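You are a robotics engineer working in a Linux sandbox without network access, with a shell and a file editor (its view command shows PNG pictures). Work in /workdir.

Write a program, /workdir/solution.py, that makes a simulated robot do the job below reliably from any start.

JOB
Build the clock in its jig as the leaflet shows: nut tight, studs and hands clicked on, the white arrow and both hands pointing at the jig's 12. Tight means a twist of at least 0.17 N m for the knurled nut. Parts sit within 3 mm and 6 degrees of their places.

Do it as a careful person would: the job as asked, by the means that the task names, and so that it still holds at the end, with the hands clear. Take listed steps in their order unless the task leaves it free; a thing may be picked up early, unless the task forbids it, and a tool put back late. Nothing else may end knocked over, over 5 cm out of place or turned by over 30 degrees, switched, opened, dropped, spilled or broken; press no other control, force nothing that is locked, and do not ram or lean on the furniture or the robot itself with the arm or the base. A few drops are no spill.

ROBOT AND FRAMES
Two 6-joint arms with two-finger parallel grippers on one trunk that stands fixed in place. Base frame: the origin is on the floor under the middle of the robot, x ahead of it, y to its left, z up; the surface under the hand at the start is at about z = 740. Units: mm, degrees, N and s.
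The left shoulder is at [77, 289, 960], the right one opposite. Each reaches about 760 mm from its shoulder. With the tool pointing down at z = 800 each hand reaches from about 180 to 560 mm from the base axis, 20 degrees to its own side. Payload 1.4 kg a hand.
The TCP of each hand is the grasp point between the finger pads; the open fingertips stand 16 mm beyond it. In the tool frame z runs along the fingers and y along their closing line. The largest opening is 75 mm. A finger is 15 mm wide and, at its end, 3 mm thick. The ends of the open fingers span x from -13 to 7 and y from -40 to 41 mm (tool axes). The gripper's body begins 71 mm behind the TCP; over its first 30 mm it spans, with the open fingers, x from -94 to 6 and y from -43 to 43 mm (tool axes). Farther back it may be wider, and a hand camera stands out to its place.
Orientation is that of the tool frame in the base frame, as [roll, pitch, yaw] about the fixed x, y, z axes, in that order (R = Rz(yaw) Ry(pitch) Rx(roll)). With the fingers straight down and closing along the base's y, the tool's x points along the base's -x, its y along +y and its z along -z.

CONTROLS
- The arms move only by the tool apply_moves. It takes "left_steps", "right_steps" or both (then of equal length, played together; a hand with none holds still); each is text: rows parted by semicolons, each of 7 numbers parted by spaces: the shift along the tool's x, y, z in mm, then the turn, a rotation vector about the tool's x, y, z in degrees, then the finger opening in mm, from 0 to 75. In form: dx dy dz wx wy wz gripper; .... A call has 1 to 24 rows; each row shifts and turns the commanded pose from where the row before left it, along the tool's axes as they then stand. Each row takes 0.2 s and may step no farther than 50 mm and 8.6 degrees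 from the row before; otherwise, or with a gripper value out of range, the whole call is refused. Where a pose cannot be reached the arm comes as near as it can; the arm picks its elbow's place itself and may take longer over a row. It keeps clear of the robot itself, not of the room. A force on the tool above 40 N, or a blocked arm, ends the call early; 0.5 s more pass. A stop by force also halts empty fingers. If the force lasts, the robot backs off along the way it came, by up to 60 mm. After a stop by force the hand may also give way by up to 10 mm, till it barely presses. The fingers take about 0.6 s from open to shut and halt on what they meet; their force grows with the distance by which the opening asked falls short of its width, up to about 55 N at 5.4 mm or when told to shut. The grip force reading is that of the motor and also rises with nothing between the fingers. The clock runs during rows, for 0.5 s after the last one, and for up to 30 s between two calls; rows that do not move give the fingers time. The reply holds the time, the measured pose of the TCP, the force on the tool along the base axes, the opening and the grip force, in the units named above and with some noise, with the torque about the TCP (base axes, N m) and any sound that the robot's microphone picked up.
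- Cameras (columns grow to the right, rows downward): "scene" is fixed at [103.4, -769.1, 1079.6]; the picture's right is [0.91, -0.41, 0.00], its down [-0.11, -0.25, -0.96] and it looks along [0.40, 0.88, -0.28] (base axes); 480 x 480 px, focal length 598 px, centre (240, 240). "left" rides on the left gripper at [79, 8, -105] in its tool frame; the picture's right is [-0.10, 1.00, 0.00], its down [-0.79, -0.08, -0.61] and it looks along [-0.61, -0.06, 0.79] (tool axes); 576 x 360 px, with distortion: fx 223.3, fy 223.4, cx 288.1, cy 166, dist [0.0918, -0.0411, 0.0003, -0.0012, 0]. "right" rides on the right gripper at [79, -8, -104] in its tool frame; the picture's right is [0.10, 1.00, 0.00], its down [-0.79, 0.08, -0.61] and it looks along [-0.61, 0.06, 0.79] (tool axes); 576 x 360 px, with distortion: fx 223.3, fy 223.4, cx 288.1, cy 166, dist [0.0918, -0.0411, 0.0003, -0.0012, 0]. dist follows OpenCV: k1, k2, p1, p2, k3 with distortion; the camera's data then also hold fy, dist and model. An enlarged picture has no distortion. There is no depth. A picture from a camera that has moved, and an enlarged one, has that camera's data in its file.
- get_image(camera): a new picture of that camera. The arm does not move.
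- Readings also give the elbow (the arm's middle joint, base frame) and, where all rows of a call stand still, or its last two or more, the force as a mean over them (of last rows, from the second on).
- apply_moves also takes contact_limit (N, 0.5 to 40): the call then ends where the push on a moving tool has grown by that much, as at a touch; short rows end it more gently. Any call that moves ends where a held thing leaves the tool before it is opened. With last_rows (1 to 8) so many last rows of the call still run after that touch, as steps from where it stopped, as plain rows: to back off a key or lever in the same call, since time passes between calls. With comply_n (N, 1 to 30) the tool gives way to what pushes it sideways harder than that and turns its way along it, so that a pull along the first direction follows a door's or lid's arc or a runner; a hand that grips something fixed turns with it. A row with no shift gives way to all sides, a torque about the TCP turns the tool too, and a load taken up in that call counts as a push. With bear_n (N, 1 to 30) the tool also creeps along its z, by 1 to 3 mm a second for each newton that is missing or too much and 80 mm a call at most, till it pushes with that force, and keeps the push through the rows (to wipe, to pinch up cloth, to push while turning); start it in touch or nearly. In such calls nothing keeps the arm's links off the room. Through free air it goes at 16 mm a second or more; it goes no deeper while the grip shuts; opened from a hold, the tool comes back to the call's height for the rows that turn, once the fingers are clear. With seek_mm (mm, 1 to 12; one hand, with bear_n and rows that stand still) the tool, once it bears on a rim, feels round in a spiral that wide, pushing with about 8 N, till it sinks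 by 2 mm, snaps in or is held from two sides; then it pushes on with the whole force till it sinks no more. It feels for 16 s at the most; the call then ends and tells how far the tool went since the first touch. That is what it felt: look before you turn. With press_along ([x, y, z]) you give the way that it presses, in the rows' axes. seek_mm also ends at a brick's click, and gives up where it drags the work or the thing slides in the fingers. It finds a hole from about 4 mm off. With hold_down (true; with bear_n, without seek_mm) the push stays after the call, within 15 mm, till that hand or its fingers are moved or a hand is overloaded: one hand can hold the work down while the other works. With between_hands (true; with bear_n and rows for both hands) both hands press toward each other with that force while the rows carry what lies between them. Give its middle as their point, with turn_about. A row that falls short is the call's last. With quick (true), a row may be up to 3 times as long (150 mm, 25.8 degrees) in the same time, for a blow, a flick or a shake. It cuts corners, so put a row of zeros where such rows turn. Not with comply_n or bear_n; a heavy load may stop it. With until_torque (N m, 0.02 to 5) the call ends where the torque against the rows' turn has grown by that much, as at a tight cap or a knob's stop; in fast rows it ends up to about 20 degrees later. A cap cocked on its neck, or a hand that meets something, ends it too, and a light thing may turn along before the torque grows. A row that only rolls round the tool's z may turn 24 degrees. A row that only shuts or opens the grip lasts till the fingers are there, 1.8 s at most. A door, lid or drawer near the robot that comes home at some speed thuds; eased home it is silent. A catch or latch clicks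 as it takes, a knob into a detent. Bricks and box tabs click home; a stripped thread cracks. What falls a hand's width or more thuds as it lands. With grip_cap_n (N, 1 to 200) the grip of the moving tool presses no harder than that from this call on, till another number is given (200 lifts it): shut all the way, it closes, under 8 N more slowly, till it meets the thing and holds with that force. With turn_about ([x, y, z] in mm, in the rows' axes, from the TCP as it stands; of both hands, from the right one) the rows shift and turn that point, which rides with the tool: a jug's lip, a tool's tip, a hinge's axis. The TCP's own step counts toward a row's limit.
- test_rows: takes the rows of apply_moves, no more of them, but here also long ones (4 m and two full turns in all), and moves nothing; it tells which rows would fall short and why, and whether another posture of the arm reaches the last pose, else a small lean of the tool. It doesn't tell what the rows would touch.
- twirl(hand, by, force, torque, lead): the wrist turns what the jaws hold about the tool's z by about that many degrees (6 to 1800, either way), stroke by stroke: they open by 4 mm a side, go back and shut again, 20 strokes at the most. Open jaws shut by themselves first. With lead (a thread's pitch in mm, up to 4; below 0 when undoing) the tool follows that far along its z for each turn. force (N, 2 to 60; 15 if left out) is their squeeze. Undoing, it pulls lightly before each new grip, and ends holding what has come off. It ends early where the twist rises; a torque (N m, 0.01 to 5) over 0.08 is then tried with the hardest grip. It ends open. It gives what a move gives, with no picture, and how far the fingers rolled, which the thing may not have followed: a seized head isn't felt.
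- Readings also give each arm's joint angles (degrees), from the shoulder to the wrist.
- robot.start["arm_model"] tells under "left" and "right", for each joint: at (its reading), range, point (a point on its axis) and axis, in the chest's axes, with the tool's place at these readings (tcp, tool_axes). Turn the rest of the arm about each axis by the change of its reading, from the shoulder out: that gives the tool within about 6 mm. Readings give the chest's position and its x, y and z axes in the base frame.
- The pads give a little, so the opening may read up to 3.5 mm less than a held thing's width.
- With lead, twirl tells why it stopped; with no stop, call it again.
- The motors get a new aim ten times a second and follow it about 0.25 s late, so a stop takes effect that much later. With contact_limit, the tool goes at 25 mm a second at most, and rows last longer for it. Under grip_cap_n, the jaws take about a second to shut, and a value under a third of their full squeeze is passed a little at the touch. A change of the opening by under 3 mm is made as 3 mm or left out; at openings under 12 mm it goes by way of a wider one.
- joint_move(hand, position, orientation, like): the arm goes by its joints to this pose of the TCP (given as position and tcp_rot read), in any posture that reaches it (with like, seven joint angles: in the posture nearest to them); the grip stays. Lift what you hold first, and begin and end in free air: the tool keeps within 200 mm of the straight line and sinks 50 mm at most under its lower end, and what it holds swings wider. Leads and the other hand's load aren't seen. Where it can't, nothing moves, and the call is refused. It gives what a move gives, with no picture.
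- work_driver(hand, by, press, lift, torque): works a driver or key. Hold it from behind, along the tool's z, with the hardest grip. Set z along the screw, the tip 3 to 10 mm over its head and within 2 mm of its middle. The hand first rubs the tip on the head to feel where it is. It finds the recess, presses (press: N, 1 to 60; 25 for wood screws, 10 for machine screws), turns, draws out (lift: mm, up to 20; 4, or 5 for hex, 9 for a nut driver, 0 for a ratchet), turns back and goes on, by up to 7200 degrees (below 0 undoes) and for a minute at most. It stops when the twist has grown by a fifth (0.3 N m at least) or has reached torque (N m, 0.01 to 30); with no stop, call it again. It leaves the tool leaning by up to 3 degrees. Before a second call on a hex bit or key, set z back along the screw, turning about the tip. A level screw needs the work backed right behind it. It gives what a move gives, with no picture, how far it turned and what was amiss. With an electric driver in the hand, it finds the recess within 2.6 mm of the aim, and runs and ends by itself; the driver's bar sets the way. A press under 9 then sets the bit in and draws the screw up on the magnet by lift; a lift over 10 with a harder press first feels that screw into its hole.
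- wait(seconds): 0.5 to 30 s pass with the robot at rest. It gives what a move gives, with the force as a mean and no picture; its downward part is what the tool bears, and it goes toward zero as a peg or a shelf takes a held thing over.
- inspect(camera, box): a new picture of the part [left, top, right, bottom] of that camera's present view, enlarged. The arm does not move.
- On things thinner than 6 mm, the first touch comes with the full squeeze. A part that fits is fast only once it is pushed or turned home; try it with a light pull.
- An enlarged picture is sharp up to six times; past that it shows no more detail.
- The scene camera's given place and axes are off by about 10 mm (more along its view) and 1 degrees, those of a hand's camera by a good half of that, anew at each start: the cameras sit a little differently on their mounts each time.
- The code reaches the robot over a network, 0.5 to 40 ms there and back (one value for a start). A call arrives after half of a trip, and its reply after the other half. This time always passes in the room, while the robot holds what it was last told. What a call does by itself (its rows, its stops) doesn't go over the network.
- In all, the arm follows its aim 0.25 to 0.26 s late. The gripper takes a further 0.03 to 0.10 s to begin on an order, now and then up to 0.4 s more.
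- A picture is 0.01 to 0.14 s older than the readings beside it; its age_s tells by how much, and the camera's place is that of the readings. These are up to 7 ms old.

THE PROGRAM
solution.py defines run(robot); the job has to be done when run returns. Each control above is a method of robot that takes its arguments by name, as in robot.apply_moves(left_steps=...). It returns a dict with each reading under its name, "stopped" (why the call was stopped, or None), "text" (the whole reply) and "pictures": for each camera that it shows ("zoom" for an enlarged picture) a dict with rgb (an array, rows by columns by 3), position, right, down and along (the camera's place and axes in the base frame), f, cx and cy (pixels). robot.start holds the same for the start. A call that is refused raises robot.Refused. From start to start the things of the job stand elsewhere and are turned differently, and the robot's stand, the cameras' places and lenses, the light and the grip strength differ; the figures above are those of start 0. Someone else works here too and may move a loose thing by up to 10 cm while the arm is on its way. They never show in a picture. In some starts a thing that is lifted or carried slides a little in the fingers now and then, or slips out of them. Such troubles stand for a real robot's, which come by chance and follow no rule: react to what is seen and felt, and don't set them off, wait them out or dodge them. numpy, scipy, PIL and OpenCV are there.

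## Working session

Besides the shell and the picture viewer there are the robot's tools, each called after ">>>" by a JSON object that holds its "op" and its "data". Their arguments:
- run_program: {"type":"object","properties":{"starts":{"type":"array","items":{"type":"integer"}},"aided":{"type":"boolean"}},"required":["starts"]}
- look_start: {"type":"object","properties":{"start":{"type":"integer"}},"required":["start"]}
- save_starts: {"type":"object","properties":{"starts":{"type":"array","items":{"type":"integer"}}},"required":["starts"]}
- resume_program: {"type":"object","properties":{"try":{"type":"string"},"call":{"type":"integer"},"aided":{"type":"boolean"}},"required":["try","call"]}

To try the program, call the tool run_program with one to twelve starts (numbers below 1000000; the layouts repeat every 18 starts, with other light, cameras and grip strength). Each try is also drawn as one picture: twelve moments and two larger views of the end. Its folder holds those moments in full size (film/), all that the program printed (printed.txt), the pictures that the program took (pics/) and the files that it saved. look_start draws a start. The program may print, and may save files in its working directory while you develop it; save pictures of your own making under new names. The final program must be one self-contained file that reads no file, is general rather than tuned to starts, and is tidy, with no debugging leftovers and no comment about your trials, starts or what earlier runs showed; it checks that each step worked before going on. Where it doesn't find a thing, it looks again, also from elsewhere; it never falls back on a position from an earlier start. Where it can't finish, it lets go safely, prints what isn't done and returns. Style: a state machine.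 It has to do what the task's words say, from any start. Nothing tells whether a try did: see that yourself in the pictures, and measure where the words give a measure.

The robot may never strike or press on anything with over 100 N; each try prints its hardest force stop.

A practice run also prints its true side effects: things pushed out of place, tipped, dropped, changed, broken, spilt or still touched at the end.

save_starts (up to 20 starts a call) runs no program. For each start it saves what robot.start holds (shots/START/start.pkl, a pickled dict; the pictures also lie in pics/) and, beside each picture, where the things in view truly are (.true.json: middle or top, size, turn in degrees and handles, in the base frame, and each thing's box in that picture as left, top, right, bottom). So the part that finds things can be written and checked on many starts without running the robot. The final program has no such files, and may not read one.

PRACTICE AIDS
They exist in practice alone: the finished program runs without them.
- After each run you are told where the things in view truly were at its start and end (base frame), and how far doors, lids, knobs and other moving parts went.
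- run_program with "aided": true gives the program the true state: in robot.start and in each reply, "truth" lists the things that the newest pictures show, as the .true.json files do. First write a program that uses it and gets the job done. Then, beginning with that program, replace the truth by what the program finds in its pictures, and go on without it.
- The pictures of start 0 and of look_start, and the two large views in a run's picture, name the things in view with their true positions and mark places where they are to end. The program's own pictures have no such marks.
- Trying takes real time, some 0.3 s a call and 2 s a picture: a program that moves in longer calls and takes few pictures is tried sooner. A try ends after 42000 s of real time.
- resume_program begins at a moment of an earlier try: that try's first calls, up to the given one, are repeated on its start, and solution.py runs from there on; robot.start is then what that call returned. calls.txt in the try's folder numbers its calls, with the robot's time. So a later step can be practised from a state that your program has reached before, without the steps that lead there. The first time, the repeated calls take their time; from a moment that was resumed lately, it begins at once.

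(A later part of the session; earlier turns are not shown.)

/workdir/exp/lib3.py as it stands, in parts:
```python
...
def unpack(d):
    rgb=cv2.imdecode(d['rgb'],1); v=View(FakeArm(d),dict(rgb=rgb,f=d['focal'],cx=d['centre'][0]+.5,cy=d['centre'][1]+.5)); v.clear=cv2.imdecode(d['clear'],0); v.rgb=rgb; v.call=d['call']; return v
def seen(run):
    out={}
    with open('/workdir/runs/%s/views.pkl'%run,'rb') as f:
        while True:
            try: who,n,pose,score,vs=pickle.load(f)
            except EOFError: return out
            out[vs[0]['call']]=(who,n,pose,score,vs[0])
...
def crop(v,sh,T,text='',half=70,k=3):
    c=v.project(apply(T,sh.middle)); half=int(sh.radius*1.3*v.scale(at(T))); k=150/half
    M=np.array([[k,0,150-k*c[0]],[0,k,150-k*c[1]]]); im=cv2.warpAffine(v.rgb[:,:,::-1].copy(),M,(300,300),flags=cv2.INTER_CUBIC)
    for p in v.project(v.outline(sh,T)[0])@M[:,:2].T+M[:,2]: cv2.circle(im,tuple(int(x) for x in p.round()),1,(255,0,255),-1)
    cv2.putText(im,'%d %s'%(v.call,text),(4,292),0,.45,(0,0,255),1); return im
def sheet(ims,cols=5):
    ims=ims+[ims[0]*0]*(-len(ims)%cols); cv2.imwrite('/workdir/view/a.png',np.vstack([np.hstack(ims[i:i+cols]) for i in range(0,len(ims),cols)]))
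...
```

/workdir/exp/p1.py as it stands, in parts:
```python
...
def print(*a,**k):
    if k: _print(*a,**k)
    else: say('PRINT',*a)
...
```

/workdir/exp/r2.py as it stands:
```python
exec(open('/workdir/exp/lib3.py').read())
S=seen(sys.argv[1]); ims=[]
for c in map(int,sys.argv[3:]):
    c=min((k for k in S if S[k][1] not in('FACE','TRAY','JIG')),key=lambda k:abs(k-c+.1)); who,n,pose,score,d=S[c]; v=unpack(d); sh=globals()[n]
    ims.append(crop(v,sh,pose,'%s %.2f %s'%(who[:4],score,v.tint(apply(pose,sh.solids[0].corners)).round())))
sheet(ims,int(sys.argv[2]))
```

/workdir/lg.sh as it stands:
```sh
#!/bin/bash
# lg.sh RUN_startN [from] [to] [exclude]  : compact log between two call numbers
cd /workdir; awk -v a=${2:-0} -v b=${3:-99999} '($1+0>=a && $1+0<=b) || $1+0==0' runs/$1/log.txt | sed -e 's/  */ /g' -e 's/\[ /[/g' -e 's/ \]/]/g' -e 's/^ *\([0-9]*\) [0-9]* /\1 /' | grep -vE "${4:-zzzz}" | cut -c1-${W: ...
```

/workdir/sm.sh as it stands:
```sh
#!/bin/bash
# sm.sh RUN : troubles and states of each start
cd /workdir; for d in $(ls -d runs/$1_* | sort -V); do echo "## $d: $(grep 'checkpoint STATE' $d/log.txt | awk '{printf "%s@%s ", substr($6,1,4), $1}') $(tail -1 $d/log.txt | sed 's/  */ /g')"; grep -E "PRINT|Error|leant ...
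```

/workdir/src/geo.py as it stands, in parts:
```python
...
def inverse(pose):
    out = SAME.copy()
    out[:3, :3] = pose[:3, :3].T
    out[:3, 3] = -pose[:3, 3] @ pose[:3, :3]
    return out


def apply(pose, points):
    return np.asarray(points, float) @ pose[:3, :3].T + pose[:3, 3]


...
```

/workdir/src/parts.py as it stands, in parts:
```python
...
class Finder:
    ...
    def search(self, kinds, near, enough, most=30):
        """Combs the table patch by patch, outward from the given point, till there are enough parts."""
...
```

```bash
cd /workdir; ./sm.sh 055
```

```text
## runs/055_start0: SURV@0 PART@91 MOVE@298 GASK@353 FACE@406 ARRO@451 WASH@485 NUT@580 TIGH@632 QUAR@738 HOUR@948 PART@1460 HOUR@1576  1645 2629 END real 2904 cpu 167
 724 1099 >> apply_moves stopped in row 5 (left hand): the torque grew by the amount asked; the commanded pose is now the measured
1431 2392 PRINT Trying again: the face is not where it was.
1437 2405 PRINT HOUR_STUDS: the face is not where it was.
1630 2603 PRINT Trying again: the face is not where it was.
1636 2615 PRINT HOUR_STUDS: the face is not where it was.
1645 2629 PRINT Not done: not all hour studs are clicked on; the hour hand is not clicked on; the minute hand is not clicked on; t
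## runs/055_start1: SURV@0 PART@91 MOVE@321 GASK@351 FACE@378 ARRO@422 WASH@442 NUT@468 TIGH@518 ARRO@581 QUAR@653 HOUR@882 PART@1467 HOUR@1576  1669 2426 END real 2865 cpu 182
 640 888 >> apply_moves stopped in row 12 (left hand): the torque grew by the amount asked; the commanded pose is now the measured
 765 1089 >> apply_moves stopped in row 9 (left hand): the held thing left the tool; the commanded pose is now the measured one
 766 1090 PRINT Trying again: the left arm was stopped: stopped in row 9 (left hand): the held thing left the tool; the commanded 
1201 1721 PRINT Trying again: the hour stud does not find its place on the tray.
1435 2135 PRINT Trying again: the face is not where it was.
1441 2147 PRINT HOUR_STUDS: the face is not where it was.
1654 2397 PRINT Trying again: the face is not where it was.
1660 2412 PRINT HOUR_STUDS: the face is not where it was.
1669 2426 PRINT Not done: not all hour studs are clicked on; the hour hand is not clicked on; the minute hand is not clicked on; t
## runs/055_start2: SURV@0 PART@92 MOVE@214 GASK@265 FACE@320 ARRO@373 WASH@392 NUT@459 TIGH@515 PART@628 TIGH@734 QUAR@792 HOUR@934 HOUR@1546 PART@1624 HOUR@1779  1813 2793 END real 3098 cpu 219
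 428 580 >> apply_moves stopped in row 3 (left hand): the held thing left the tool; the commanded pose is now the measured one
 429 581 PRINT Trying again: the left arm was stopped: stopped in row 3 (left hand): the held thing left the tool; the commanded p
 605 979 PRINT TIGHTEN: the fingers missed the nut.
 776 1182 >> apply_moves stopped in row 9 (left hand): the torque grew by the amount asked; the commanded pose is now the measured
1595 2596 PRINT Trying again: the face is not where it was.
1601 2610 PRINT HOUR_HAND: the face is not where it was.
1798 2766 PRINT Trying again: the face is not where it was.
1804 2779 PRINT HOUR_HAND: the face is not where it was.
1813 2793 PRINT Not done: the hour hand is not clicked on; the minute hand is not clicked on; the finished clock has not passed it
## runs/055_start3: SURV@0 PART@92 MOVE@257 GASK@310 FACE@340 ARRO@387 WASH@448 NUT@504 TIGH@555 QUAR@660 HOUR@809 PART@1618 HOUR@1741  1796 2788 END real 3017 cpu 169
 468 630 >> apply_moves stopped in row 10 (right hand): the held thing left the tool; the commanded pose is now the measured one
 469 631 PRINT Trying again: the right arm was stopped: stopped in row 10 (right hand): the held thing left the tool; the commande
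 646 1012 >> apply_moves stopped in row 3 (left hand): the torque grew by the amount asked; the commanded pose is now the measured
 667 1042 PRINT Trying again: the right arm was stopped: out of reach.
1179 1886 PRINT Trying again: the hour stud does not find its place on the tray.
1311 2092 PRINT Trying again: the hour stud does not find its place on the tray.
1442 2297 PRINT Trying again: the hour stud does not find its place on the tray.
1589 2581 PRINT Trying again: the face is not where it was.
1594 2590 >> apply_moves stopped in row 8 (left hand): the held thing left the tool; the commanded pose is now the measured one
1595 2590 PRINT HOUR_STUDS: the left arm was stopped: stopped in row 8 (left hand): the held thing left the tool; the commanded po
1781 2760 PRINT Trying again: the face is not where it was.
1787 2773 PRINT HOUR_STUDS: the face is not where it was.
1796 2788 PRINT Not done: not all hour studs are clicked on; the hour hand is not clicked on; the minute hand is not clicked on; t
## runs/055_start4: SURV@0 PART@91 MOVE@245 GASK@273 FACE@307 ARRO@351 WASH@413 NUT@466 TIGH@492 ARRO@510 ARRO@547 ARRO@591 ARRO@642 QUAR@704 HOUR@840 PART@1749 HOUR@1865  2115 3335 END real 4036 cpu 174
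 690 1147 >> apply_moves stopped in row 6 (left hand): the torque grew by the amount asked; the commanded pose is now the measured
1064 1716 PRINT Trying again: the hour stud does not find its place on the tray.
1274 2056 PRINT Trying again: the hour stud does not find its place on the face.
1402 2245 PRINT Trying again: the hour stud does not find its place on the face.
1720 2808 PRINT Trying again: the face is not where it was.
1726 2820 PRINT HOUR_STUDS: the face is not where it was.
2042 3196 PRINT Trying again: the hour stud does not find its place on the tray.
2099 3304 PRINT Trying again: the face is not where it was.
2106 3320 PRINT HOUR_STUDS: the face is not where it was.
2115 3335 PRINT Not done: not all hour studs are clicked on; the hour hand is not clicked on; the minute hand is not clicked on; t
## runs/055_start5: SURV@0 PART@88 MOVE@293 GASK@355 FACE@408 ARRO@453 WASH@474 NUT@523 TIGH@578 ARRO@667 QUAR@789 HOUR@1034 PART@2046 HOUR@2123  2166 3464 END real 3864 cpu 177
 774 1199 >> apply_moves stopped in row 10 (left hand): the torque grew by the amount asked; the commanded pose is now the measure
 925 1443 >> apply_moves stopped in row 3 (left hand): the held thing left the tool; the commanded pose is now the measured one
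 926 1444 PRINT Trying again: the left arm was stopped: stopped in row 3 (left hand): the held thing left the tool; the commanded 
1550 2527 PRINT Trying again: the hour stud does not find its place on the tray.
1676 2721 PRINT Trying again: the hour stud does not find its place on the tray.
1806 2927 PRINT Trying again: the hour stud does not find its place on the tray.
2017 3297 PRINT Trying again: the face is not where it was.
2023 3310 PRINT HOUR_STUDS: the face is not where it was.
2150 3434 PRINT Trying again: the face is not where it was.
2157 3449 PRINT HOUR_STUDS: the face is not where it was.
2166 3464 PRINT Not done: not all hour studs are clicked on; the hour hand is not clicked on; the minute hand is not clicked on; t
## runs/055_start6: SURV@0 PART@90 MOVE@330 GASK@381 FACE@411 ARRO@453 WASH@488 NUT@549 TIGH@574 QUAR@685 HOUR@818 PART@1423 HOUR@1636  1674 2445 END real 2962 cpu 215
 500 573 PRINT Trying again: the fingers missed the washer.
 670 940 >> apply_moves stopped in row 20 (left hand): the torque grew by the amount asked; the commanded pose is now the measured
1206 1827 PRINT Trying again: the hour stud does not find its place on the tray.
1394 2197 PRINT Trying again: the face is not where it was.
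1400 2210 PRINT HOUR_STUDS: the face is not where it was.
1659 2416 PRINT Trying again: the face is not where it was.
1665 2430 PRINT HOUR_STUDS: the face is not where it was.
1674 2445 PRINT Not done: not all hour studs are clicked on; the hour hand is not clicked on; the minute hand is not clicked on; t
## runs/055_start7: SURV@0 PART@88 MOVE@293 GASK@380 FACE@433 ARRO@476 WASH@517 NUT@544 TIGH@626 ARRO@645 ARRO@743 QUAR@938 HOUR@2142 PART@2653 HOUR@2795  2867 4393 END real 4942 cpu 221
 311 251 PRINT Trying again: the movement has moved.
 325 273 PRINT Trying again: the movement has moved.
 578 749 PRINT Trying again: the nut has moved.
 904 1434 >> apply_moves stopped in row 3 (left hand): the torque grew by the amount asked; the commanded pose is now the measured
 915 1448 >> apply_moves stopped in row 1 (left hand): the held thing left the tool; the commanded pose is now the measured one
 924 1461 >> apply_moves stopped in row 4 (left hand): the torque grew by the amount asked; the commanded pose is now the measured
1161 1829 PRINT Trying again: the quarter stud does not find its place on the tray.
1290 2028 PRINT Trying again: the quarter stud does not find its place on the tray.
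1417 2222 PRINT Trying again: the quarter stud does not find its place on the tray.
1547 2428 PRINT Trying again: the quarter stud does not find its place on the tray.
1675 2626 PRINT Trying again: the quarter stud does not find its place on the tray.
1804 2826 PRINT Trying again: the quarter stud does not find its place on the tray.
1932 3023 PRINT Trying again: the quarter stud does not find its place on the tray.
2062 3222 PRINT Trying again: the quarter stud does not find its place on the tray.
## runs/055_start8: SURV@0 PART@89 MOVE@281 GASK@307 FACE@334 PART@386 FACE@573 ARRO@617 WASH@652 NUT@680 TIGH@706 ARRO@769 QUAR@838 HOUR@1074 PART@1817 HOUR@1962  2545 3522 END real 4128 cpu 269
 356 353 >> apply_moves stopped in row 5 (left hand): the held thing left the tool; the commanded pose is now the measured one
 361 361 PRINT FACE: the left arm was stopped: stopped in row 5 (left hand): the held thing left the tool; the commanded pose is n
 824 1013 >> apply_moves stopped in row 4 (left hand): the torque grew by the amount asked; the commanded pose is now the measured
 844 1040 PRINT Trying again: the left arm was stopped: out of reach.
 886 1104 PRINT Trying again: the quarter stud has moved.
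 981 1238 PRINT Trying again: the right arm was stopped: out of reach.
1247 1669 PRINT Trying again: the hour stud has moved.
1259 1688 PRINT Trying again: the hour stud has moved.
1267 1704 PRINT Trying again: the left arm was stopped: out of reach.
1280 1730 PRINT Trying again: the hour stud has moved.
1290 1750 PRINT Trying again: the hour stud has moved.
1298 1768 PRINT Trying again: the left arm was stopped: out of reach.
1308 1791 PRINT Trying again: the right arm was stopped: out of reach.
1451 2014 PRINT Trying again: the hour stud does not find its place on the face.
```

```bash
cd /workdir
grep -h "refit FACE" runs/055_start0/log.txt | awk '$1>738{printf "%s ",$6}'; echo; for s in 7:1030:1165 3:1060:1180 5:1430:1550 4:1150:1275 1:1080:1201; do IFS=: read a b c <<< $s; echo "# $a"; ./lg.sh 055_start$a $b $c | grep -E "LEG|SEEN|LOWER|stir|held vs" | head -11; done
```

```text
0.92/0.66 0.92/0.66 0.76/0.63 0.92/0.69 0.89/0.44 0.87/0.41 0.87/0.39 0.90/0.44 0.94/0.55 0.95/0.49 0.95/0.49 0.93/0.59 0.94/0.58 0.93/0.51 0.95/0.50 0.94/0.50 0.94/0.56 0.88/0.55 0.90/0.47 0.89/0.48 0.89/0.53 0.87/0.43 0.86/0.40 0.87/0.37 0.87/0.43 0.88/0.52 0.86/0.49 0.85/0.47 0.79/0.50 0.85/0.34 0.83/0.32 0.83/0.29 0.83/0.28 0.92/0.39 0.92/0.36 0.92/0.39 0.91/0.41 0.87/0.28 0.86/0.27 0.85/0.25 0.90/0.29 0.89/0.25 0.86/0.23 0.86/0.23 0.89/0.26 0.85/0.22 0.87/0.22 0.89/0.26 0.86/0.23 0.87/0.21 0.88/0.23 0.84/0.20 0.88/0.15 0.72/0.26 0.84/0.18 
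# 7
1042 LEG quarter stud l90 l@[342. 30. 747.] h-92 t45 > l@[363. -19. 757.] h-130 t-35 tray
1049 LOWER 2.3 l [343.5 45.7 756.7] F [-0.8 1.6 3.7] gap 29.6
1055 held vs plan [1.8 0.6 -1.1] [-0.2 -1.5 -0.2]
1059 LOWER 8.2 l [0.4 -0.7 6.8] F [0.1 -0.8 2.] gap 14.4
1060 held vs plan [2.5 0.7 -2.2] [-0.5 -2.5 -0.3]
1061 SEEN [-1.7 -1.2 8.6] 
1062 stir l [0.7 -0.6 -2.9] F [-1.3 3.6 0.4] gap 14.4
1063 held vs plan [3. 0.8 -3.1] [-0.9 -2.9 -0.4]
1064 SEEN [-0.3 -1.1 5.9] 
1067 held vs plan [2.2 0.5 0.2] [-0.3 3.3 -0.1]
1071 LOWER 7.3 l [-0. -0.7 5.7] F [-0.7 1.5 3.5] gap 14.4
# 3
1063 LEG hour stud l90 l@[350. 19. 746.] h-60 t45 > l@[363. -116. 757.] h-159 t-35 tray
1070 LOWER 2.0 l [340.7 33.2 756.5] F [-1.3 2.3 6.3] gap 26.9
1077 held vs plan [1.2 0.5 0.4] [-0.1 1.3 -0.1]
1081 LOWER 8.1 l [0.5 0.3 6.5] F [-1.8 3.2 2.9] gap 10.4
1082 held vs plan [1.9 1.2 -0.2] [-0.1 3.6 -0.1]
1083 SEEN [-0.8 -0.2 8.1] 
1084 stir l [0.7 0.6 -2.5] F [-0.7 2.8 0.6] gap 10.4
1085 held vs plan [3.5 2. 0.4] [-0.1 3.8 -0.2]
1086 SEEN [3. -0. 5.3] 
1089 held vs plan [1.4 0.3 -0.8] [-0. 0.6 -0.]
1093 LOWER 5.5 l [2. 0.8 4.1] F [-0.8 -0.3 1.6] gap 10.4
# 5
1434 LEG hour stud l90 l@[410. 48. 748.] h-29 t45 > l@[408. -20. 757.] h-130 t-35 tray
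1441 LOWER 1.5 l [395.9 56.9 757.1] F [-0.1 -0.1 3.5] gap 27.2
1447 held vs plan [0.8 0.3 -0.2] [0. -0.4 0.1]
1451 LOWER 9.1 l [0.8 0.1 7.7] F [2.7 -1.7 1.5] gap 10.4
1452 held vs plan [1. 0.4 -0.3] [0. -0.2 0.]
1453 SEEN [-0.2 -0.2 8.2] 
1454 stir l [0.5 -0.5 -2.1] F [1.6 -2.9 2.4] gap 10.4
1455 held vs plan [1.3 0.7 -0.4] [-0.1 1.5 -0.1]
1456 SEEN [0.7 0.3 5.3] 
1459 held vs plan [0.2 0.3 -0.4] [0. -3.8 -0.]
1463 LOWER 4.5 l [0.6 0.7 3.1] F [-0.3 -2.7 2.9] gap 10.4
# 4
1152 held vs plan [0.6 -0.1 2.9] [0. -1.8 -0.]
1155 LOWER 2.1 r [1.3 0.2 0.1] F [-0.2 0. 0.8] gap 10.7
1165 LEG hour stud l90 l@[427. -30. 756.] h-30 t50 > l@[368. 264. 788.] h72 t-40 face
1172 LOWER 4.4 l [412.6 -22.4 766.6] F [-1.1 2.1 1.6] gap 26.8
1179 held vs plan [2.2 0.3 -1.1] [-0.1 0.6 -0.]
1183 LOWER 3.2 l [-2.6 -2.2 2.1] F [-1.5 0.8 4.9] gap 10.4
1184 held vs plan [2.8 0.4 -2.2] [-0.3 -0.1 -0.]
1185 SEEN [0.8 0.5 4.1] 
1186 stir l [-1.3 0.5 -0.7] F [-0.7 -0.8 1.8] gap 10.4
1187 held vs plan [3.3 0.6 -3.1] [-0.5 -0.7 -0.1]
1188 SEEN [0.8 -0.3 5.] 
# 1
1081 LOWER 1.8 l [0.3 -0.2 -0.2] F [0.9 0.2 2.6] gap 10.6
1087 LEG hour stud l95 l@[396. 16. 756.] h-60 t50 > l@[264. 40. 757.] h-114 t-35 tray
1095 LOWER 4.7 l [389.7 28.6 767.8] F [-0.8 0.2 1.3] gap 26.1
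1101 held vs plan [3.3 -0.1 -1.1] [-0. 1.6 -0.]
1104 LOWER 7.9 l [0.3 0.3 6.5] F [-1.7 0.2 5.8] gap 10.6
1105 held vs plan [2.8 -0.6 -0.4] [0.1 2.4 0.]
1106 SEEN [1.3 0.8 6.8] 
1107 stir l [-1.9 -0. -3.] F [-1.2 2.7 1.9] gap 10.6
1108 held vs plan [2.4 -1. 0.3] [0.2 2.7 0.]
1109 SEEN [-1.2 0.6 2.9] 
1112 held vs plan [3.9 -0.6 -1.3] [-0. 1.5 0.]
```

```bash
cd /workdir; cat > exp/t1.py <<'EOF'
import re,glob,sys,numpy as np
def nums(s): return [float(x) for x in re.findall(r'-?\d+\.?\d*',s)]
legs=[]
for d in sorted(glob.glob('/workdir/runs/%s_*'%sys.argv[1])):
    cur=None
    for l in open(d+'/log.txt'):
        if ' LEG ' in l:
            m=re.search(r'LEG (.*) l(\d+) (\w)@.* t(-?\d+) .*> .*h(-?\d+) t(-?\d+) ?(\w*)',l)
            cur=dict(run=d.split('start')[1],call=int(l.split()[0]),kind=m[1],lean=int(m[2]),arm=m[3],t0=int(m[4]),t=int(m[6]),base=m[7],ev=[],snap=0,felt=[],press=0); legs.append(cur)
        elif cur:
            if ' LOWER ' in l: cur['last']='L'
            if ' stir ' in l: cur['last']='s'
            if ' SEEN ' in l: cur['ev'].append((cur['last'],*nums(l.split('SEEN')[1])[:3]))
            if ' FELT ' in l: cur['felt'].append('True' in l)
            if 'settle press' in l: cur['press']+=1
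            if 'heard' in l: cur['snap']+=l.count('snap')-l.count('pop')
if __name__=='__main__':
  import collections
  T=collections.defaultdict(list)
  for g in legs:
    if g['felt']: T[g['kind'].split()[1],g['base'],int(np.digitize(g['t'],[-27,-12,27]))].append('%d%s'%(len(g['felt']),'' if g['felt'][-1] and (g['snap'] or g['base']=='tray') else ('!' if g['felt'][-1] else 'x')))
  for k in sorted(T): print(k,' '.join(T[k]))
  for g in legs:
    if len(sys.argv)>2 and eval(sys.argv[2]):
        print(g['run'],g['call'],g['kind'][0],g['base'],'t%d'%g['t'],'snap',g['snap'],' '.join(('|' if e[0]=='L' else '')+'%.1f/%.1f'%(np.hypot(e[1],e[2]),e[3]) for e in g['ev'][:12]))
EOF
python3 exp/t1.py 055 "g['felt'] and (len(g['felt'])>3 or (g['base']=='face' and not g['snap']))"
```

```text
('stud', 'face', 0) 1 1 1 1 1 9x 9x 1! 1 9x 9x 8
('stud', 'face', 2) 1 1 1 1 1 1 1 3 1 1 1 5 1 1 2 1 1 1 1 1 2 1 1 1 2 1 1 2 1 1 1x 1 1 2 1 2 1 1 1 2! 1 1 2 2 1 1 1 2 1 1 1 1 1 1 1 2 1 1 1 1 1 1 1 1 1 1 1 1 1 1 1 1 1 1 1 1 1 9x 1! 2! 1! 1! 1! 2! 1! 1! 1! 1! 1! 1! 1!
('stud', 'face', 3) 2 1 1 1 1 1 2 1 1 1 3 1 1 1 2 1
('stud', 'tray', 0) 1 1 1 1 9x 2 1 1 1 2 1 1 9x 9x 9x 1 1 9x 1 1 1 9x 1 1 1 1 1 9x 9x 9x 6 1 1 9x 2 1 9x 9x 9x 9x 9x 9x 9x 9x 1 1 2 1 2 1 1
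('stud', 'tray', 2) 1 1
1 794 q face t10 snap 1 |1.9/3.9 4.7/3.9 |1.2/3.9 3.2/3.5 |1.4/3.7 4.5/3.9 |1.3/3.7 4.0/3.6 |1.7/3.8 1.4/-0.1
1 1087 h tray t-35 snap 0 |1.5/6.8 1.3/2.9 |2.4/7.6 2.4/7.0 |1.7/6.8 1.2/6.7 |2.3/6.9 2.4/6.0 |2.4/6.9 2.6/6.9 |2.6/7.4 2.5/7.1
3 1063 h tray t-35 snap 0 |0.8/8.1 3.0/5.3 |1.0/4.6 2.5/5.4 |1.1/8.4 0.6/5.7 |2.6/8.0 3.1/4.5 |0.8/7.5 2.5/5.1 |1.0/7.8 1.6/8.2
3 1193 h tray t-35 snap 0 |1.2/8.0 2.5/4.1 |3.5/9.1 0.4/6.0 |1.9/8.9 0.3/5.5 |1.5/8.4 0.4/5.4 |0.6/4.0 0.6/5.4 |0.5/4.2 2.8/4.6
3 1324 h tray t-35 snap 0 |1.0/8.5 1.4/5.1 |1.8/8.3 1.9/5.6 |0.4/4.2 0.8/5.4 |2.8/7.4 2.0/7.8 |0.6/6.9 1.7/3.6 |0.6/7.3 1.5/4.4
3 1747 h face t25 snap 0 |3.8/3.5 2.9/3.6 |1.2/3.2
4 947 h tray t-35 snap 0 |0.4/4.9 0.1/5.2 |0.4/4.7 0.1/5.0 |0.4/4.6 0.2/5.1 |0.4/4.3 0.6/4.7 |1.5/7.0 0.5/3.7 |1.8/5.4 1.1/4.5
4 1165 h face t-40 snap 0 |0.9/4.1 0.9/5.0 |3.0/6.8 2.7/2.3 |4.2/8.3 0.9/5.5 |3.6/8.1 1.0/5.9 |4.0/8.4 0.7/5.2 |5.5/7.4 |3.1/7.1
4 1287 h face t-40 snap 0 |1.5/6.7 2.0/3.8 |1.1/5.1 3.5/2.9 |2.7/7.1 2.2/5.9 |3.5/6.8 1.0/5.1 |4.2/6.8 1.1/5.0 |1.8/7.4 1.1/6.1
4 1416 h face t-40 snap 0 |3.9/4.8 0.5/0.2
4 1484 h face t10 snap 0 |1.1/3.2 1.5/3.3 |0.2/2.6
4 1928 h tray t-35 snap 0 |0.6/3.5 0.2/3.7 |0.8/3.1 0.4/3.5 |0.8/3.3 0.5/3.3 |0.1/3.4 0.4/3.5 |0.8/3.4 0.2/3.5 |0.7/3.7 0.3/3.8
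5 1434 h tray t-35 snap 0 |0.3/8.2 0.8/5.3 |0.5/5.1 1.2/6.0 |1.1/8.1 0.4/5.5 |2.2/9.3 0.6/6.6 |1.5/7.8 3.0/5.1 |2.1/10.3 0.9/8.7
5 1562 h tray t-35 snap 0 |0.4/4.8 0.4/5.4 |1.5/9.0 0.3/5.6 |0.5/5.0 0.6/5.8 |0.5/5.3 0.5/5.9 |0.4/5.6 0.5/5.2 |2.7/9.1 0.3/5.9
5 1689 h tray t-35 snap 0 |0.5/5.3 0.4/5.4 |2.8/9.3 0.6/5.7 |1.9/9.1 0.5/5.5 |1.8/8.9 1.5/6.1 |1.7/8.7 2.6/6.4 |0.9/8.9 2.5/6.8
5 1820 h tray t-35 snap 0 |0.8/4.0 0.8/3.9 |0.9/4.1 0.7/3.8 |0.8/7.6 0.8/3.7 |0.7/3.7 0.6/3.6 |0.9/4.2 0.7/3.7 |0.5/3.4 0.6/3.1
6 1088 h tray t-35 snap 0 |0.6/7.6 3.2/3.9 |0.6/7.7 3.1/4.2 |1.0/7.2 2.7/4.0 |1.1/3.7 3.0/3.7 |1.3/3.1 2.9/3.9 |1.0/7.1 3.3/4.0
7 1042 q tray t-35 snap 0 |2.1/8.6 1.1/5.9 |1.7/6.8 3.0/3.7 |0.5/6.8 1.0/5.5 |0.8/7.6 1.7/5.6 |2.0/7.1 1.5/5.3 |1.3/6.3 3.4/3.8
7 1174 q tray t-35 snap 0 |0.9/4.6 0.9/5.5 |0.5/6.9 0.8/5.1 |0.2/8.3 1.5/5.8 |0.7/4.4 1.0/5.5 |1.8/7.5 3.4/4.1 |0.1/7.9 1.6/5.2
7 1302 q tray t-35 snap 0 |0.8/4.0 1.2/5.1 |0.9/6.2 1.7/5.9 |1.8/7.8 2.6/4.5 |0.8/8.5 3.0/5.1 |2.1/6.6 3.8/3.8 |0.4/6.9 3.8/4.2
7 1429 q tray t-35 snap 0 |1.0/7.4 3.1/4.4 |0.4/7.5 4.6/4.7 |1.3/6.8 4.1/4.0 |1.5/6.2 4.2/3.2 |2.3/7.3 4.0/3.8 |1.2/7.0 0.8/4.8
7 1559 q tray t-35 snap 0 |1.5/8.0 2.5/4.6 |1.1/8.2 0.8/5.4 |1.8/8.2 1.3/5.6 |0.6/4.4 0.8/5.1 |2.1/7.7 0.6/4.9 |1.5/7.6 1.0/4.4
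7 1687 q tray t-35 snap 0 |0.5/8.1 2.9/5.1 |1.8/8.4 0.9/5.5 |0.5/7.3 4.6/3.9 |1.2/7.7 3.9/4.2 |0.2/7.1 1.1/6.0 |0.8/5.9 1.0/4.7
7 1817 q tray t-35 snap 0 |1.9/7.4 1.3/4.1 |0.8/7.5 3.0/4.4 |0.9/6.7 2.0/4.4 |0.9/7.3 2.8/3.9 |2.3/7.6 3.0/4.3 |2.5/7.5 1.2/5.3
7 1945 q tray t-35 snap 0 |1.2/6.1 2.7/3.6 |0.9/7.5 2.7/4.8 |1.6/7.9 2.7/5.1 |0.8/6.0 1.3/5.3 |1.3/7.0 0.8/4.6 |1.3/7.3 1.2/5.1
8 1338 h face t-40 snap 0 |3.8/4.8 2.0/5.2 |4.2/5.1 1.4/5.4 |4.8/4.6 4.5/1.2 |2.5/4.4 3.8/0.6 |5.8/4.9 |3.8/4.4 3.9/0.6 |3.5/4.6
8 1464 h face t-40 snap 0 |4.8/5.8 6.0/1.9 |4.1/6.3 5.3/2.3 |4.1/5.7 5.0/2.0 |4.6/6.1 5.0/2.7 |5.1/5.8 |3.0/5.4 5.4/1.6 |2.1/6.1
8 1593 h face t-40 snap 1 |0.9/4.7 3.4/0.8 |2.1/4.6 4.3/0.5 |0.8/4.4 0.4/4.5 |3.1/4.2 4.1/0.5 |2.6/4.0 3.7/-0.0 |1.3/4.2 3.9/0.4
8 1968 h face t10 snap 0 |3.5/1.0 7.0/1.7 |4.0/0.9 6.9/1.5 |3.7/1.0 5.8/1.3 |3.8/0.8 5.0/1.2 |3.7/0.8 5.0/0.8 |4.6/0.6 5.9/0.9
8 2088 h face t10 snap 0 |1.5/0.7
8 2122 h face t10 snap 0 |3.4/0.1 4.6/0.3 |2.7/-0.4
8 2164 h face t10 snap 0 |2.9/0.4
8 2195 h face t10 snap 0 |3.7/1.4 2.1/0.1
8 2229 h face t10 snap 0 |3.4/0.2 0.9/0.3
8 2263 h face t10 snap 0 |3.6/1.2 3.6/0.4 |2.5/0.6
8 2307 h face t10 snap 0 |3.0/0.8 1.4/0.5
8 2341 h face t10 snap 0 |2.7/1.2
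8 2372 h face t10 snap 0 |2.2/1.1
8 2403 h face t10 snap 0 |3.6/0.6 2.2/0.5
8 2437 h face t10 snap 0 |3.9/1.5 2.1/0.0
8 2471 h face t10 snap 0 |5.0/1.5 2.4/0.9
8 2506 h face t10 snap 0 |4.1/1.5 2.5/0.7
```

```bash
cd /workdir && ./lg.sh 055_start8 2160 2196 "refit|reach|settle" | tail -32; python3 exp/r2.py 055_start8 5 2164 2168 2171 2175 2180 2183 2191 1615 1620 1623
```

```text
0 == checkpoint STATE SURVEY real 0 cpu 1
2161 see misfit HOUR_STUD 0.17/1.00 [361.5 302.4 793.5] yaw 145.9 lean 0.2
2161 MISFIT hour stud None
2161 plan hour stud [359.8 303. 789.2] y-4 l0 l@[360. 303. 789.] h45 t9 > l@[362. 302. 788.] h46 t10 face
2164 recognise hour stud True 0.73/0.67/1.00 [358.4 299.3 788.8] y-0 l0.0
2164 plan hour stud [358.4 299.3 788.8] y-0 l0 l@[358. 299. 789.] h50 t10 > l@[362. 302. 788.] h46 t10 face
2164 LEG hour stud l0 l@[358. 299. 789.] h50 t10 > l@[362. 302. 788.] h46 t10 face
2168 see look HOUR_STUD 0.67/0.97 [357.5 304. 789.3] yaw -0.1 lean 0.0
2170 see look HOUR_STUD 0.62/0.93 [357.7 304.6 789.8] yaw -0.2 lean 0.0
2171 opening 0 l [357.2 303.6 809.2] F [-0.3 0.03 -0.08] gap 10.4
2176 see look HOUR_STUD 0.59/0.37 [361.2 303. 804.8] yaw -4.1 lean 1.2
2176 held vs plan [-1.6 -0.4 -0.7] [0. -1.3 0.]
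2179 LOWER 1.7 l [-3.1 -0.4 0.2] F [-1.2 0.3 4.5] gap 10.4
2180 see look HOUR_STUD 0.37/0.32 [358. 302.4 789.3] yaw -4.5 lean 0.9
2180 held vs plan [-2.1 -1.4 -0.6] [0.1 -1.3 0.]
2181 SEEN [2.6 1.3 0.4] 
2181 FELT hour stud True
2189 opening 26 l [357.4 301.6 808.7] F [-0.91 -0.15 -0.2] gap 26.4
2192 see misfit HOUR_STUD 0.15/1.00 [361. 301.7 794.] yaw 145.6 lean 0.1
2192 MISFIT hour stud None
2192 plan hour stud [359.3 302. 789.7] y-5 l0 l@[359. 302. 790.] h45 t10 > l@[361. 302. 788.] h46 t10 face
2195 recognise hour stud True 0.75/0.67/1.00 [358. 299.1 788.7] y161 l0.0
2195 plan hour stud [358. 299.1 788.7] y-199 l0 l@[358. 299. 789.] h51 t10 > l@[361. 302. 788.] h46 t10 face
2195 LEG hour stud l0 l@[358. 299. 789.] h51 t10 > l@[361. 302. 788.] h46 t10 face
```

View /workdir/view/a.png

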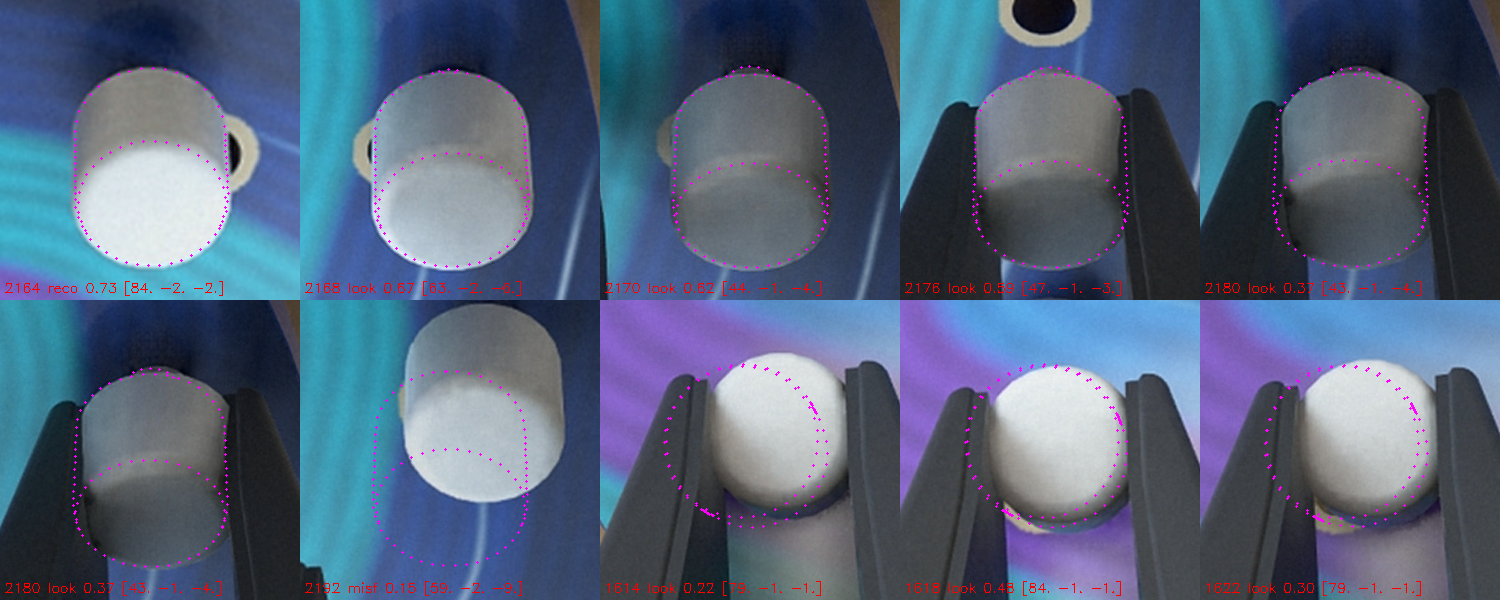

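```bash
cd /workdir
./lg.sh 055_start4 1484 1530 "refit|reach|settle|plan " | tail -22; ./lg.sh 055_start8 1225 1312 "refit|reach |settle|plan |see |opening|>>" | tail -32
```

```text
1488 see look HOUR_STUD 0.70/0.98 [402.3 120.7 788.2] yaw 0.1 lean 0.0
1490 see look HOUR_STUD 0.65/0.94 [401.6 120.5 788.2] yaw 0.1 lean 0.0
1491 opening 0 l [401.5 121.4 808.9] F [-0.78 0.14 -0.05] gap 10.7
1496 see look HOUR_STUD 0.59/0.42 [402.2 122.3 802.5] yaw 3.3 lean 0.7
1499 LOWER 4.9 l [-0.5 0.4 3.3] F [-0.3 -0.3 3.7] gap 10.7
1500 see look HOUR_STUD 0.58/0.43 [398.9 121.3 791.9] yaw 3.1 lean 0.2
1501 SEEN [1. -0.4 3.2] 
1502 stir l [-1.1 0.7 0.8] F [1.2 -1. 3.9] gap 10.7
1503 see look HOUR_STUD 0.59/0.43 [397.9 121.5 792.4] yaw 2.9 lean 0.9
1504 SEEN [-0. -1.5 3.3] 
1504 FELT hour stud False
1507 see look HOUR_STUD 0.59/0.43 [399.4 120. 806.8] yaw 3.2 lean 0.3
1511 LOWER 4.6 l [0.1 0.4 3.] F [-1.7 0.1 3.4] gap 10.7
1512 see look HOUR_STUD 0.53/0.43 [399.5 121.5 791.5] yaw 3.1 lean 0.7
1513 SEEN [0.2 -0. 2.6] 
1513 FELT hour stud True
1521 opening 26 l [400.5 121.8 813.2] F [-0.8 0.21 -0.18] gap 25.5
1524 see misfit HOUR_STUD 0.21/1.00 [400.1 121.6 792.4] yaw -107.0 lean 0.2
1524 MISFIT hour stud None
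1527 recognise hour stud True 0.59/0.52/1.00 [407.2 118.1 794.3] y161 l90.0
1530 recognise hour stud True 0.65/0.58/1.00 [407.2 118.5 794.3] y161 l90.0
1530 LEG hour stud l90 l@[407. 119. 794.] h-19 t20 > l@[410. -105. 755.] h-90 t20 
0 == checkpoint STATE SURVEY real 0 cpu 1
1225 SEEN [-0.2 -0.9 4.5] 
1226 stir l [-0.1 -0.4 -3.6] F [-1.4 -0.4 0.] gap 10.4
1228 SEEN [-0.3 1.4 0.3] 
1228 FELT hour stud True
1238 MISFIT hour stud None
1238 == checkpoint install hour stud real 1821 cpu 144
1241 recognise hour stud True 0.66/0.55/1.00 [212.5 42.6 746.5] y-108 l90.0
1241 LEG hour stud l90 l@[212. 43. 746.] h-22 t-10 > l@[410. 15. 755.] h-0 t-5 
1247 PRINT Trying again: the hour stud has moved.
1253 recognise hour stud True 0.66/0.53/1.00 [212. 42.4 746.] y-27 l90.0
1253 LEG hour stud l90 l@[212. 42. 746.] h-22 t-10 > l@[410. 15. 755.] h-0 t-5 
1259 PRINT Trying again: the hour stud has moved.
1265 recognise hour stud True 0.66/0.55/1.00 [211.8 42.5 746.] y-26 l90.0
1265 LEG hour stud l90 l@[212. 42. 746.] h68 t-20 > l@[485. 30. 755.] h60 t-15 
1267 PRINT Trying again: the left arm was stopped: out of reach.
1274 recognise hour stud True 0.64/0.55/1.00 [212.2 42.3 745.8] y-25 l90.0
1274 LEG hour stud l90 l@[212. 42. 746.] h-22 t-10 > l@[410. 15. 755.] h-0 t-5 
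1280 PRINT Trying again: the hour stud has moved.
1286 recognise hour stud True 0.65/0.56/1.00 [212.1 42.4 746.1] y-28 l90.0
1286 LEG hour stud l90 l@[212. 42. 746.] h28 t-10 > l@[410. 15. 755.] h50 t-10 
1290 PRINT Trying again: the hour stud has moved.
1296 recognise hour stud True 0.66/0.55/1.00 [212.2 42.2 745.] y-25 l90.0
1296 LEG hour stud l90 l@[212. 42. 745.] h-62 t-10 > l@[410. 15. 755.] h-40 t0 
1298 PRINT Trying again: the left arm was stopped: out of reach.
1306 recognise hour stud True 0.62/0.50/1.00 [213. 40.6 745.] y-23 l90.1
1306 LEG hour stud l90 r@[213. 41. 745.] h68 t-15 > r@[410. 15. 755.] h90 t-5 
1308 PRINT Trying again: the right arm was stopped: out of reach.
```

```bash
cd /workdir && ./lg.sh 055_start8 1590 1626 "refit|reach|settle|plan h" | tail -24 | cut -c1-120; cat > exp/t2.py <<'EOF'
exec(open('/workdir/exp/lib3.py').read())
ims=[]
for a in sys.argv[1:]:
    r,c=a.split(':'); S=seen(r); c=int(c)
    c=min((k for k in S if 'STUD' in S[k][1]),key=lambda k:abs(k-c+.1)); who,n,pose,score,d=S[c]; v=unpack(d); sh=globals()[n]
    v.rgb[cv2.Canny(v.clear*255,1,2)>0]=(0,200,0)
    loc=inverse(v.tool)@pose; print(a,apply(loc,[0,0,5.]).round(1),loc[:3,2].round(2),d['gap'])
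    ims.append(crop(v,sh,pose,'%.2f'%score))
sheet(ims,4)
EOF
python3 exp/t2.py 055_start8:1606 055_start8:1611 055_start3:1085 055_start6:1110 055_start7:1450 055_start4:1200 055_start8:1247 055_start8:1290
```

```text
1600 LOWER 2.3 l [462.6 -35.4 765.1] F [-1.1 0.8 2.4] gap 26.1
1601 opening 0 l [463.7 -34.3 765.2] F [-1.22 0.82 1.67] gap 10.4
1607 see look HOUR_STUD 0.44/0.37 [505.3 289.3 804.2] yaw -93.9 lean 0.2
1607 held vs plan [0.8 -0.8 0.6] [0.1 -0.2 0.]
1610 LOWER 5.7 l [-0.6 -1.5 4.2] F [-2.1 0.2 3.6] gap 10.4
1611 see look HOUR_STUD 0.38/0.43 [503.2 289.1 792.6] yaw -94.2 lean 1.5
1611 held vs plan [0.7 -2.2 -0.] [0.2 -0.3 -0.]
1612 SEEN [-0.8 -0.3 4.7] 
1613 stir l [1.3 0.6 -3.4] F [0.6 -0.2 1.2] gap 10.4
1614 see look HOUR_STUD 0.22/0.56 [506.5 292.1 789.6] yaw -93.7 lean 0.3
1614 held vs plan [0.4 -3.5 -0.2] [0.3 -0.4 -0.1]
1615 SEEN [3.4 -0.5 0.8] 
1615 FELT hour stud False
1618 see look HOUR_STUD 0.48/0.41 [501.8 290.4 802.7] yaw -94.3 lean 0.9
1618 held vs plan [1. -1.3 1.1] [0.1 0.5 -0.]
1621 LOWER 5.6 l [-1. -0.8 4.1] F [-0.8 0.9 3.9] gap 10.4
1622 see look HOUR_STUD 0.30/0.55 [502.3 290.6 792.3] yaw -94.0 lean 0.8
1622 held vs plan [1. -2.8 0.7] [0.1 0.3 -0.]
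1623 SEEN [-1.7 -1.3 4.6] 
1624 stir l [2.3 -0. -3.9] F [-0.7 -2.5 2.8] gap 10.4
1625 see look HOUR_STUD 0.21/0.49 [507.8 292.4 788.4] yaw -93.8 lean 1.0
1625 held vs plan [0.7 -4.5 0.3] [0.2 0.1 -0.]
1626 SEEN [3.6 -2.4 0.5] 
1626 FELT hour stud False
055_start8:1606 [ 0.5 -0.8 15.8] [ 0.65  0.   -0.76] 10.4
055_start8:1611 [ 0.7 -1.7 15.9] [ 0.63  0.   -0.77] 10.4
055_start3:1085 [ 1.4  1.7 14.1] [ 0.66 -0.   -0.76] 10.4
055_start6:1110 [ 2.9  2.8 12.1] [ 0.73 -0.01 -0.68] 10.2
055_start7:1450 [ 0.5  2.2 11.9] [ 0.66 -0.01 -0.75] 14.4
055_start4:1200 [ 2.4  2.2 13.2] [ 0.65 -0.01 -0.76] 10.4
055_start8:1247 [ 1.9  2.1 16.8] [ 0.99 -0.    0.16] 26.1
055_start8:1290 [-2.5 -2.5 31. ] [0.63 0.77 0.12] 25.5
```

View /workdir/view/a.png

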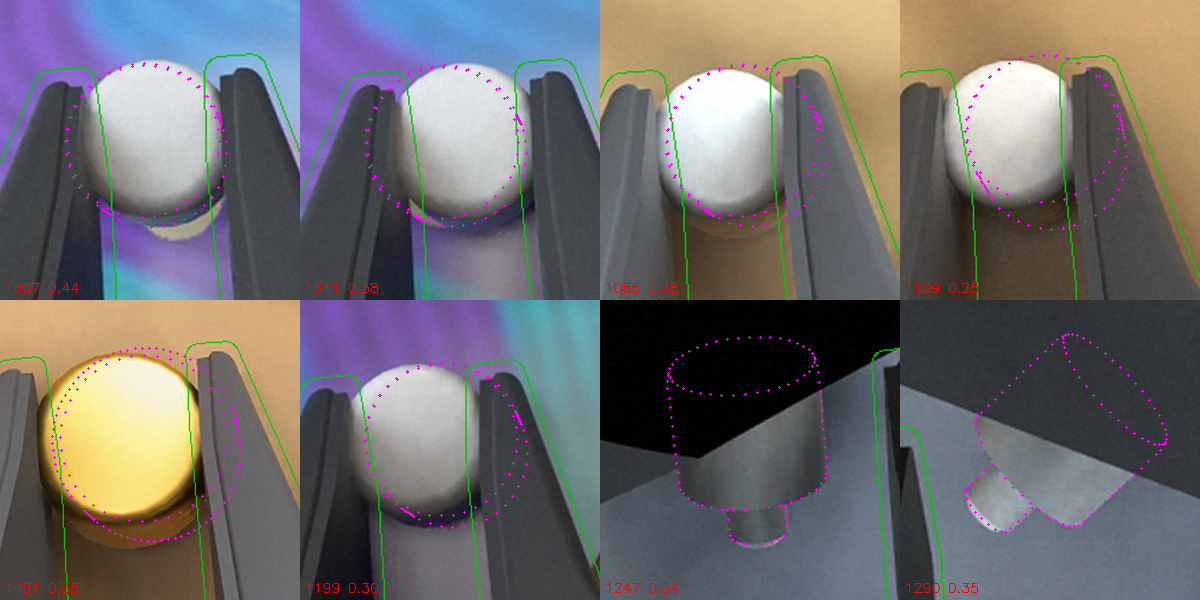

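```bash
cd /workdir && grep -h "out of reach" runs/055_*/log.txt | grep ">>" | cut -c1-330 | sed 's/  */ /g' | head -7; ./lg.sh 055_start2 594 605 "refit" | tail -9; ./lg.sh 055_start8 346 357 "refit" | tail -7 | cut -c1-130; for s in 1:765 2:428 3:468 5:925; do IFS=: read a b <<< $s; ./lg.sh 055_start$a $((b-14)) $b "refit|see |plan " | grep -E "LEG|opening|LOWER|>>|stir|WORK" | tail -4 | cut -c1-110; done; ./lg.sh 055_start7 293 340 "plan |reach" | cut -c1-120 | head -16
```

```text
 666 1041 >> apply_moves right hand out of reach, approached as far as the arm can: row 3 (row 3: the arm would meet the robot's body; short by 2.0 mm and 3.0 degrees)
 843 1039 >> apply_moves left hand out of reach, approached as far as the arm can: row 12 (row 12: the arm would meet the robot's body; short by 15.0 mm and 0.0 degrees)
 980 1238 >> apply_moves right hand out of reach, approached as far as the arm can: row 15 (row 15: the arm would meet the robot's body; short by 35.0 mm and 0.0 degrees)
1266 1703 >> apply_moves left hand out of reach, approached as far as the arm can: row 21 (row 21: the arm would meet the robot's body; short by 22.0 mm and 0.0 degrees)
1297 1767 >> apply_moves left hand out of reach, approached as far as the arm can: row 9 (row 9: the arm would meet the robot's body; short by 6.0 mm and 0.0 degrees)
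1307 1790 >> apply_moves right hand out of reach, approached as far as the arm can: row 14 (row 14: the arm would meet the robot's body; short by 4.0 mm and 2.0 degrees)
0 == checkpoint STATE SURVEY real 0 cpu 1
594 opening 36 l [611.8 189. 811.7] F [0.67 -0.14 0.69] gap 35.0
597 reach l [-0.4 0.5 -0.2] F [1.4 -0.6 -0.6] gap 35.0
598 opening 0 l [609.4 180. 810.7] F [1.21 -0.44 -0.05] gap 20.7
599 TURN 16 True 0.04
600 opening 36 l [610.2 189.5 809.9] F [-2.09 -0.38 -0.06] gap 35.0
604 reach l [3.2 -1.3 8.3] F [-0.5 0.1 0.4] gap 35.0
605 opening 0 l [610.9 178.9 819.3] F [-1.73 0.81 0.59] gap 4.2
605 PRINT TIGHTEN: the fingers missed the nut.
0 == checkpoint STATE SURVEY real 0 cpu 1
349 reach l [-0.1 -0.6 -0.8] F [-0.3 -0.4 0.3] gap 27.0
351 reach l [-0.5 -2.4 -1.1] F [-0.2 1.3 -0.8] gap 27.0
354 opening 0 l [348.2 567.4 801.1] F [1.07 0.6 4.62] gap 6.1
356 >> apply_moves stopped in row 5 (left hand): the held thing left the tool; the commanded pose is now the measured one
756 LEG quarter stud l0 l@[302. -46. 757.] h-50 t10 > l@[452. 156. 788.] h-13 t10 face
763 opening 0 l [301.6 -46.3 777.8] F [-0.09 0.12 0.] gap 14.5
765 >> apply_moves stopped in row 9 (left hand): the held thing left the tool; the commanded pose is now the m
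420 LEG washer l0 l@[439. 31. 744.] h-32 t25 > l@[614. 184. 788.] h-11 t25 face
427 LOWER 2.1 l [433.2 31.5 758.5] F [-2.9 1.7 3.9] gap 39.2
428 >> apply_moves stopped in row 3 (left hand): the held thing left the tool; the commanded pose is now the m
460 opening 0 r [337. -305.4 769.7] F [-0.36 0.03 -0.1] gap 22.1
468 >> apply_moves stopped in row 10 (right hand): the held thing left the tool; the commanded pose is now the
914 LEG quarter stud l180 l@[359. -29. 750.] h-41 t45 > l@[425. 240. 748.] h90 t-35 
921 LOWER 2.4 l [355. -27.1 756.7] F [-4.2 4.3 4.6] gap 29.7
922 opening 0 l [356. -26.5 756.9] F [-1.92 1.87 3.58] gap 14.6
925 >> apply_moves stopped in row 3 (left hand): the held thing left the tool; the commanded pose is now the m
0 == checkpoint STATE SURVEY real 0 cpu 1
293 == checkpoint STATE MOVEMENT real 304 cpu 59
293 == checkpoint install movement real 304 cpu 59
299 recognise movement True 0.80/0.72/0.77 [626.8 -36.8 744.6] y155 l1.7
299 LEG movement l2 r@[627. -37. 745.] h25 t34 > r@[403. 135. 740.] h50 t35 
303 see look MOVEMENT 0.62/0.68 [625.7 -34.4 745.1] yaw 155.6 lean 1.5
307 see look MOVEMENT 0.52/0.65 [627.3 -37.5 746.1] yaw 156.1 lean 1.5
311 see look MOVEMENT 0.30/0.73 [627.3 -40.7 745.1] yaw 155.4 lean 1.7
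311 PRINT Trying again: the movement has moved.
313 opening 22 r [622.6 -40.8 783.4] F [2.77 1.5 1.42] gap 21.8
317 recognise movement True 0.73/0.57/0.84 [618.8 -47.2 746.6] y164 l2.1
317 LEG movement l2 r@[619. -47. 747.] h3 t33 > r@[402. 139. 740.] h50 t35 
321 see look MOVEMENT 0.69/0.84 [619.6 -47.7 747.5] yaw 163.5 lean 1.9
325 see look MOVEMENT 0.26/0.90 [620.1 -49.1 747.7] yaw 163.8 lean 2.1
325 PRINT Trying again: the movement has moved.
327 opening 22 r [617.1 -49.5 785.3] F [-0.79 -0.28 -0.08] gap 22.2
```

```bash
cd /workdir && sed -n 55,96p src/solid.py
```

```text
def block(x0, x1, y0, y1, foot, top):
    return prism(oblong(x0, x1, y0, y1), foot, top)


class Shape:
    """Solids and marks on them (the loops of holes and print), sampled along their edges."""

    def __init__(self, solids, marks=(), spacing=1.0):
        self.solids = solids
        self.corners = np.vstack([solid.corners for solid in solids] + list(marks))
        self.middle = (self.corners.min(axis=0) + self.corners.max(axis=0)) / 2
        self.radius = np.linalg.norm(self.corners - self.middle, axis=1).max()
        edges = [edge for solid in solids for edge in solid.edges()]
        for loop in marks:
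            edges += [(a, b, UP, -UP, False) for a, b in zip(loop, np.roll(loop, -1, axis=0))]
        samples = []
        for a, b, first, second, smooth in edges:
            count = max(1, round(np.linalg.norm(b - a) / spacing))
            samples += [[*(a + (b - a) * (i + 0.5) / count), *unit(b - a), *first, *second, smooth]
                        for i in range(count)]
        self.samples = np.array(samples)
        cloud = np.vstack([self.corners, self.samples[:, :3]])
        self.cloud = cloud[np.unique(np.round(cloud / 3), axis=0, return_index=True)[1]]

    def outline(self, eye):
        """The edge points that show from the eye, and their directions."""
        points, along, first, second, smooth = np.split(self.samples, [3, 6, 9, 12], axis=1)
        faces = [(normal * (eye - points)).sum(axis=1) > 0 for normal in (first, second)]
        shows = (faces[0] != faces[1]) | (faces[0] & (smooth[:, 0] == 0))
        points, along = points[shows], along[shows]
        shows = ~self.hides(points, eye)
        return points[shows], along[shows]

    def hides(self, points, eye):
        hidden = np.zeros(len(points), bool)
        for solid in self.solids:
            hidden |= solid.hides(points, eye)
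        return hidden

    def distance(self, points):
        return np.min([solid.distance(points) for solid in self.solids], axis=0)
```

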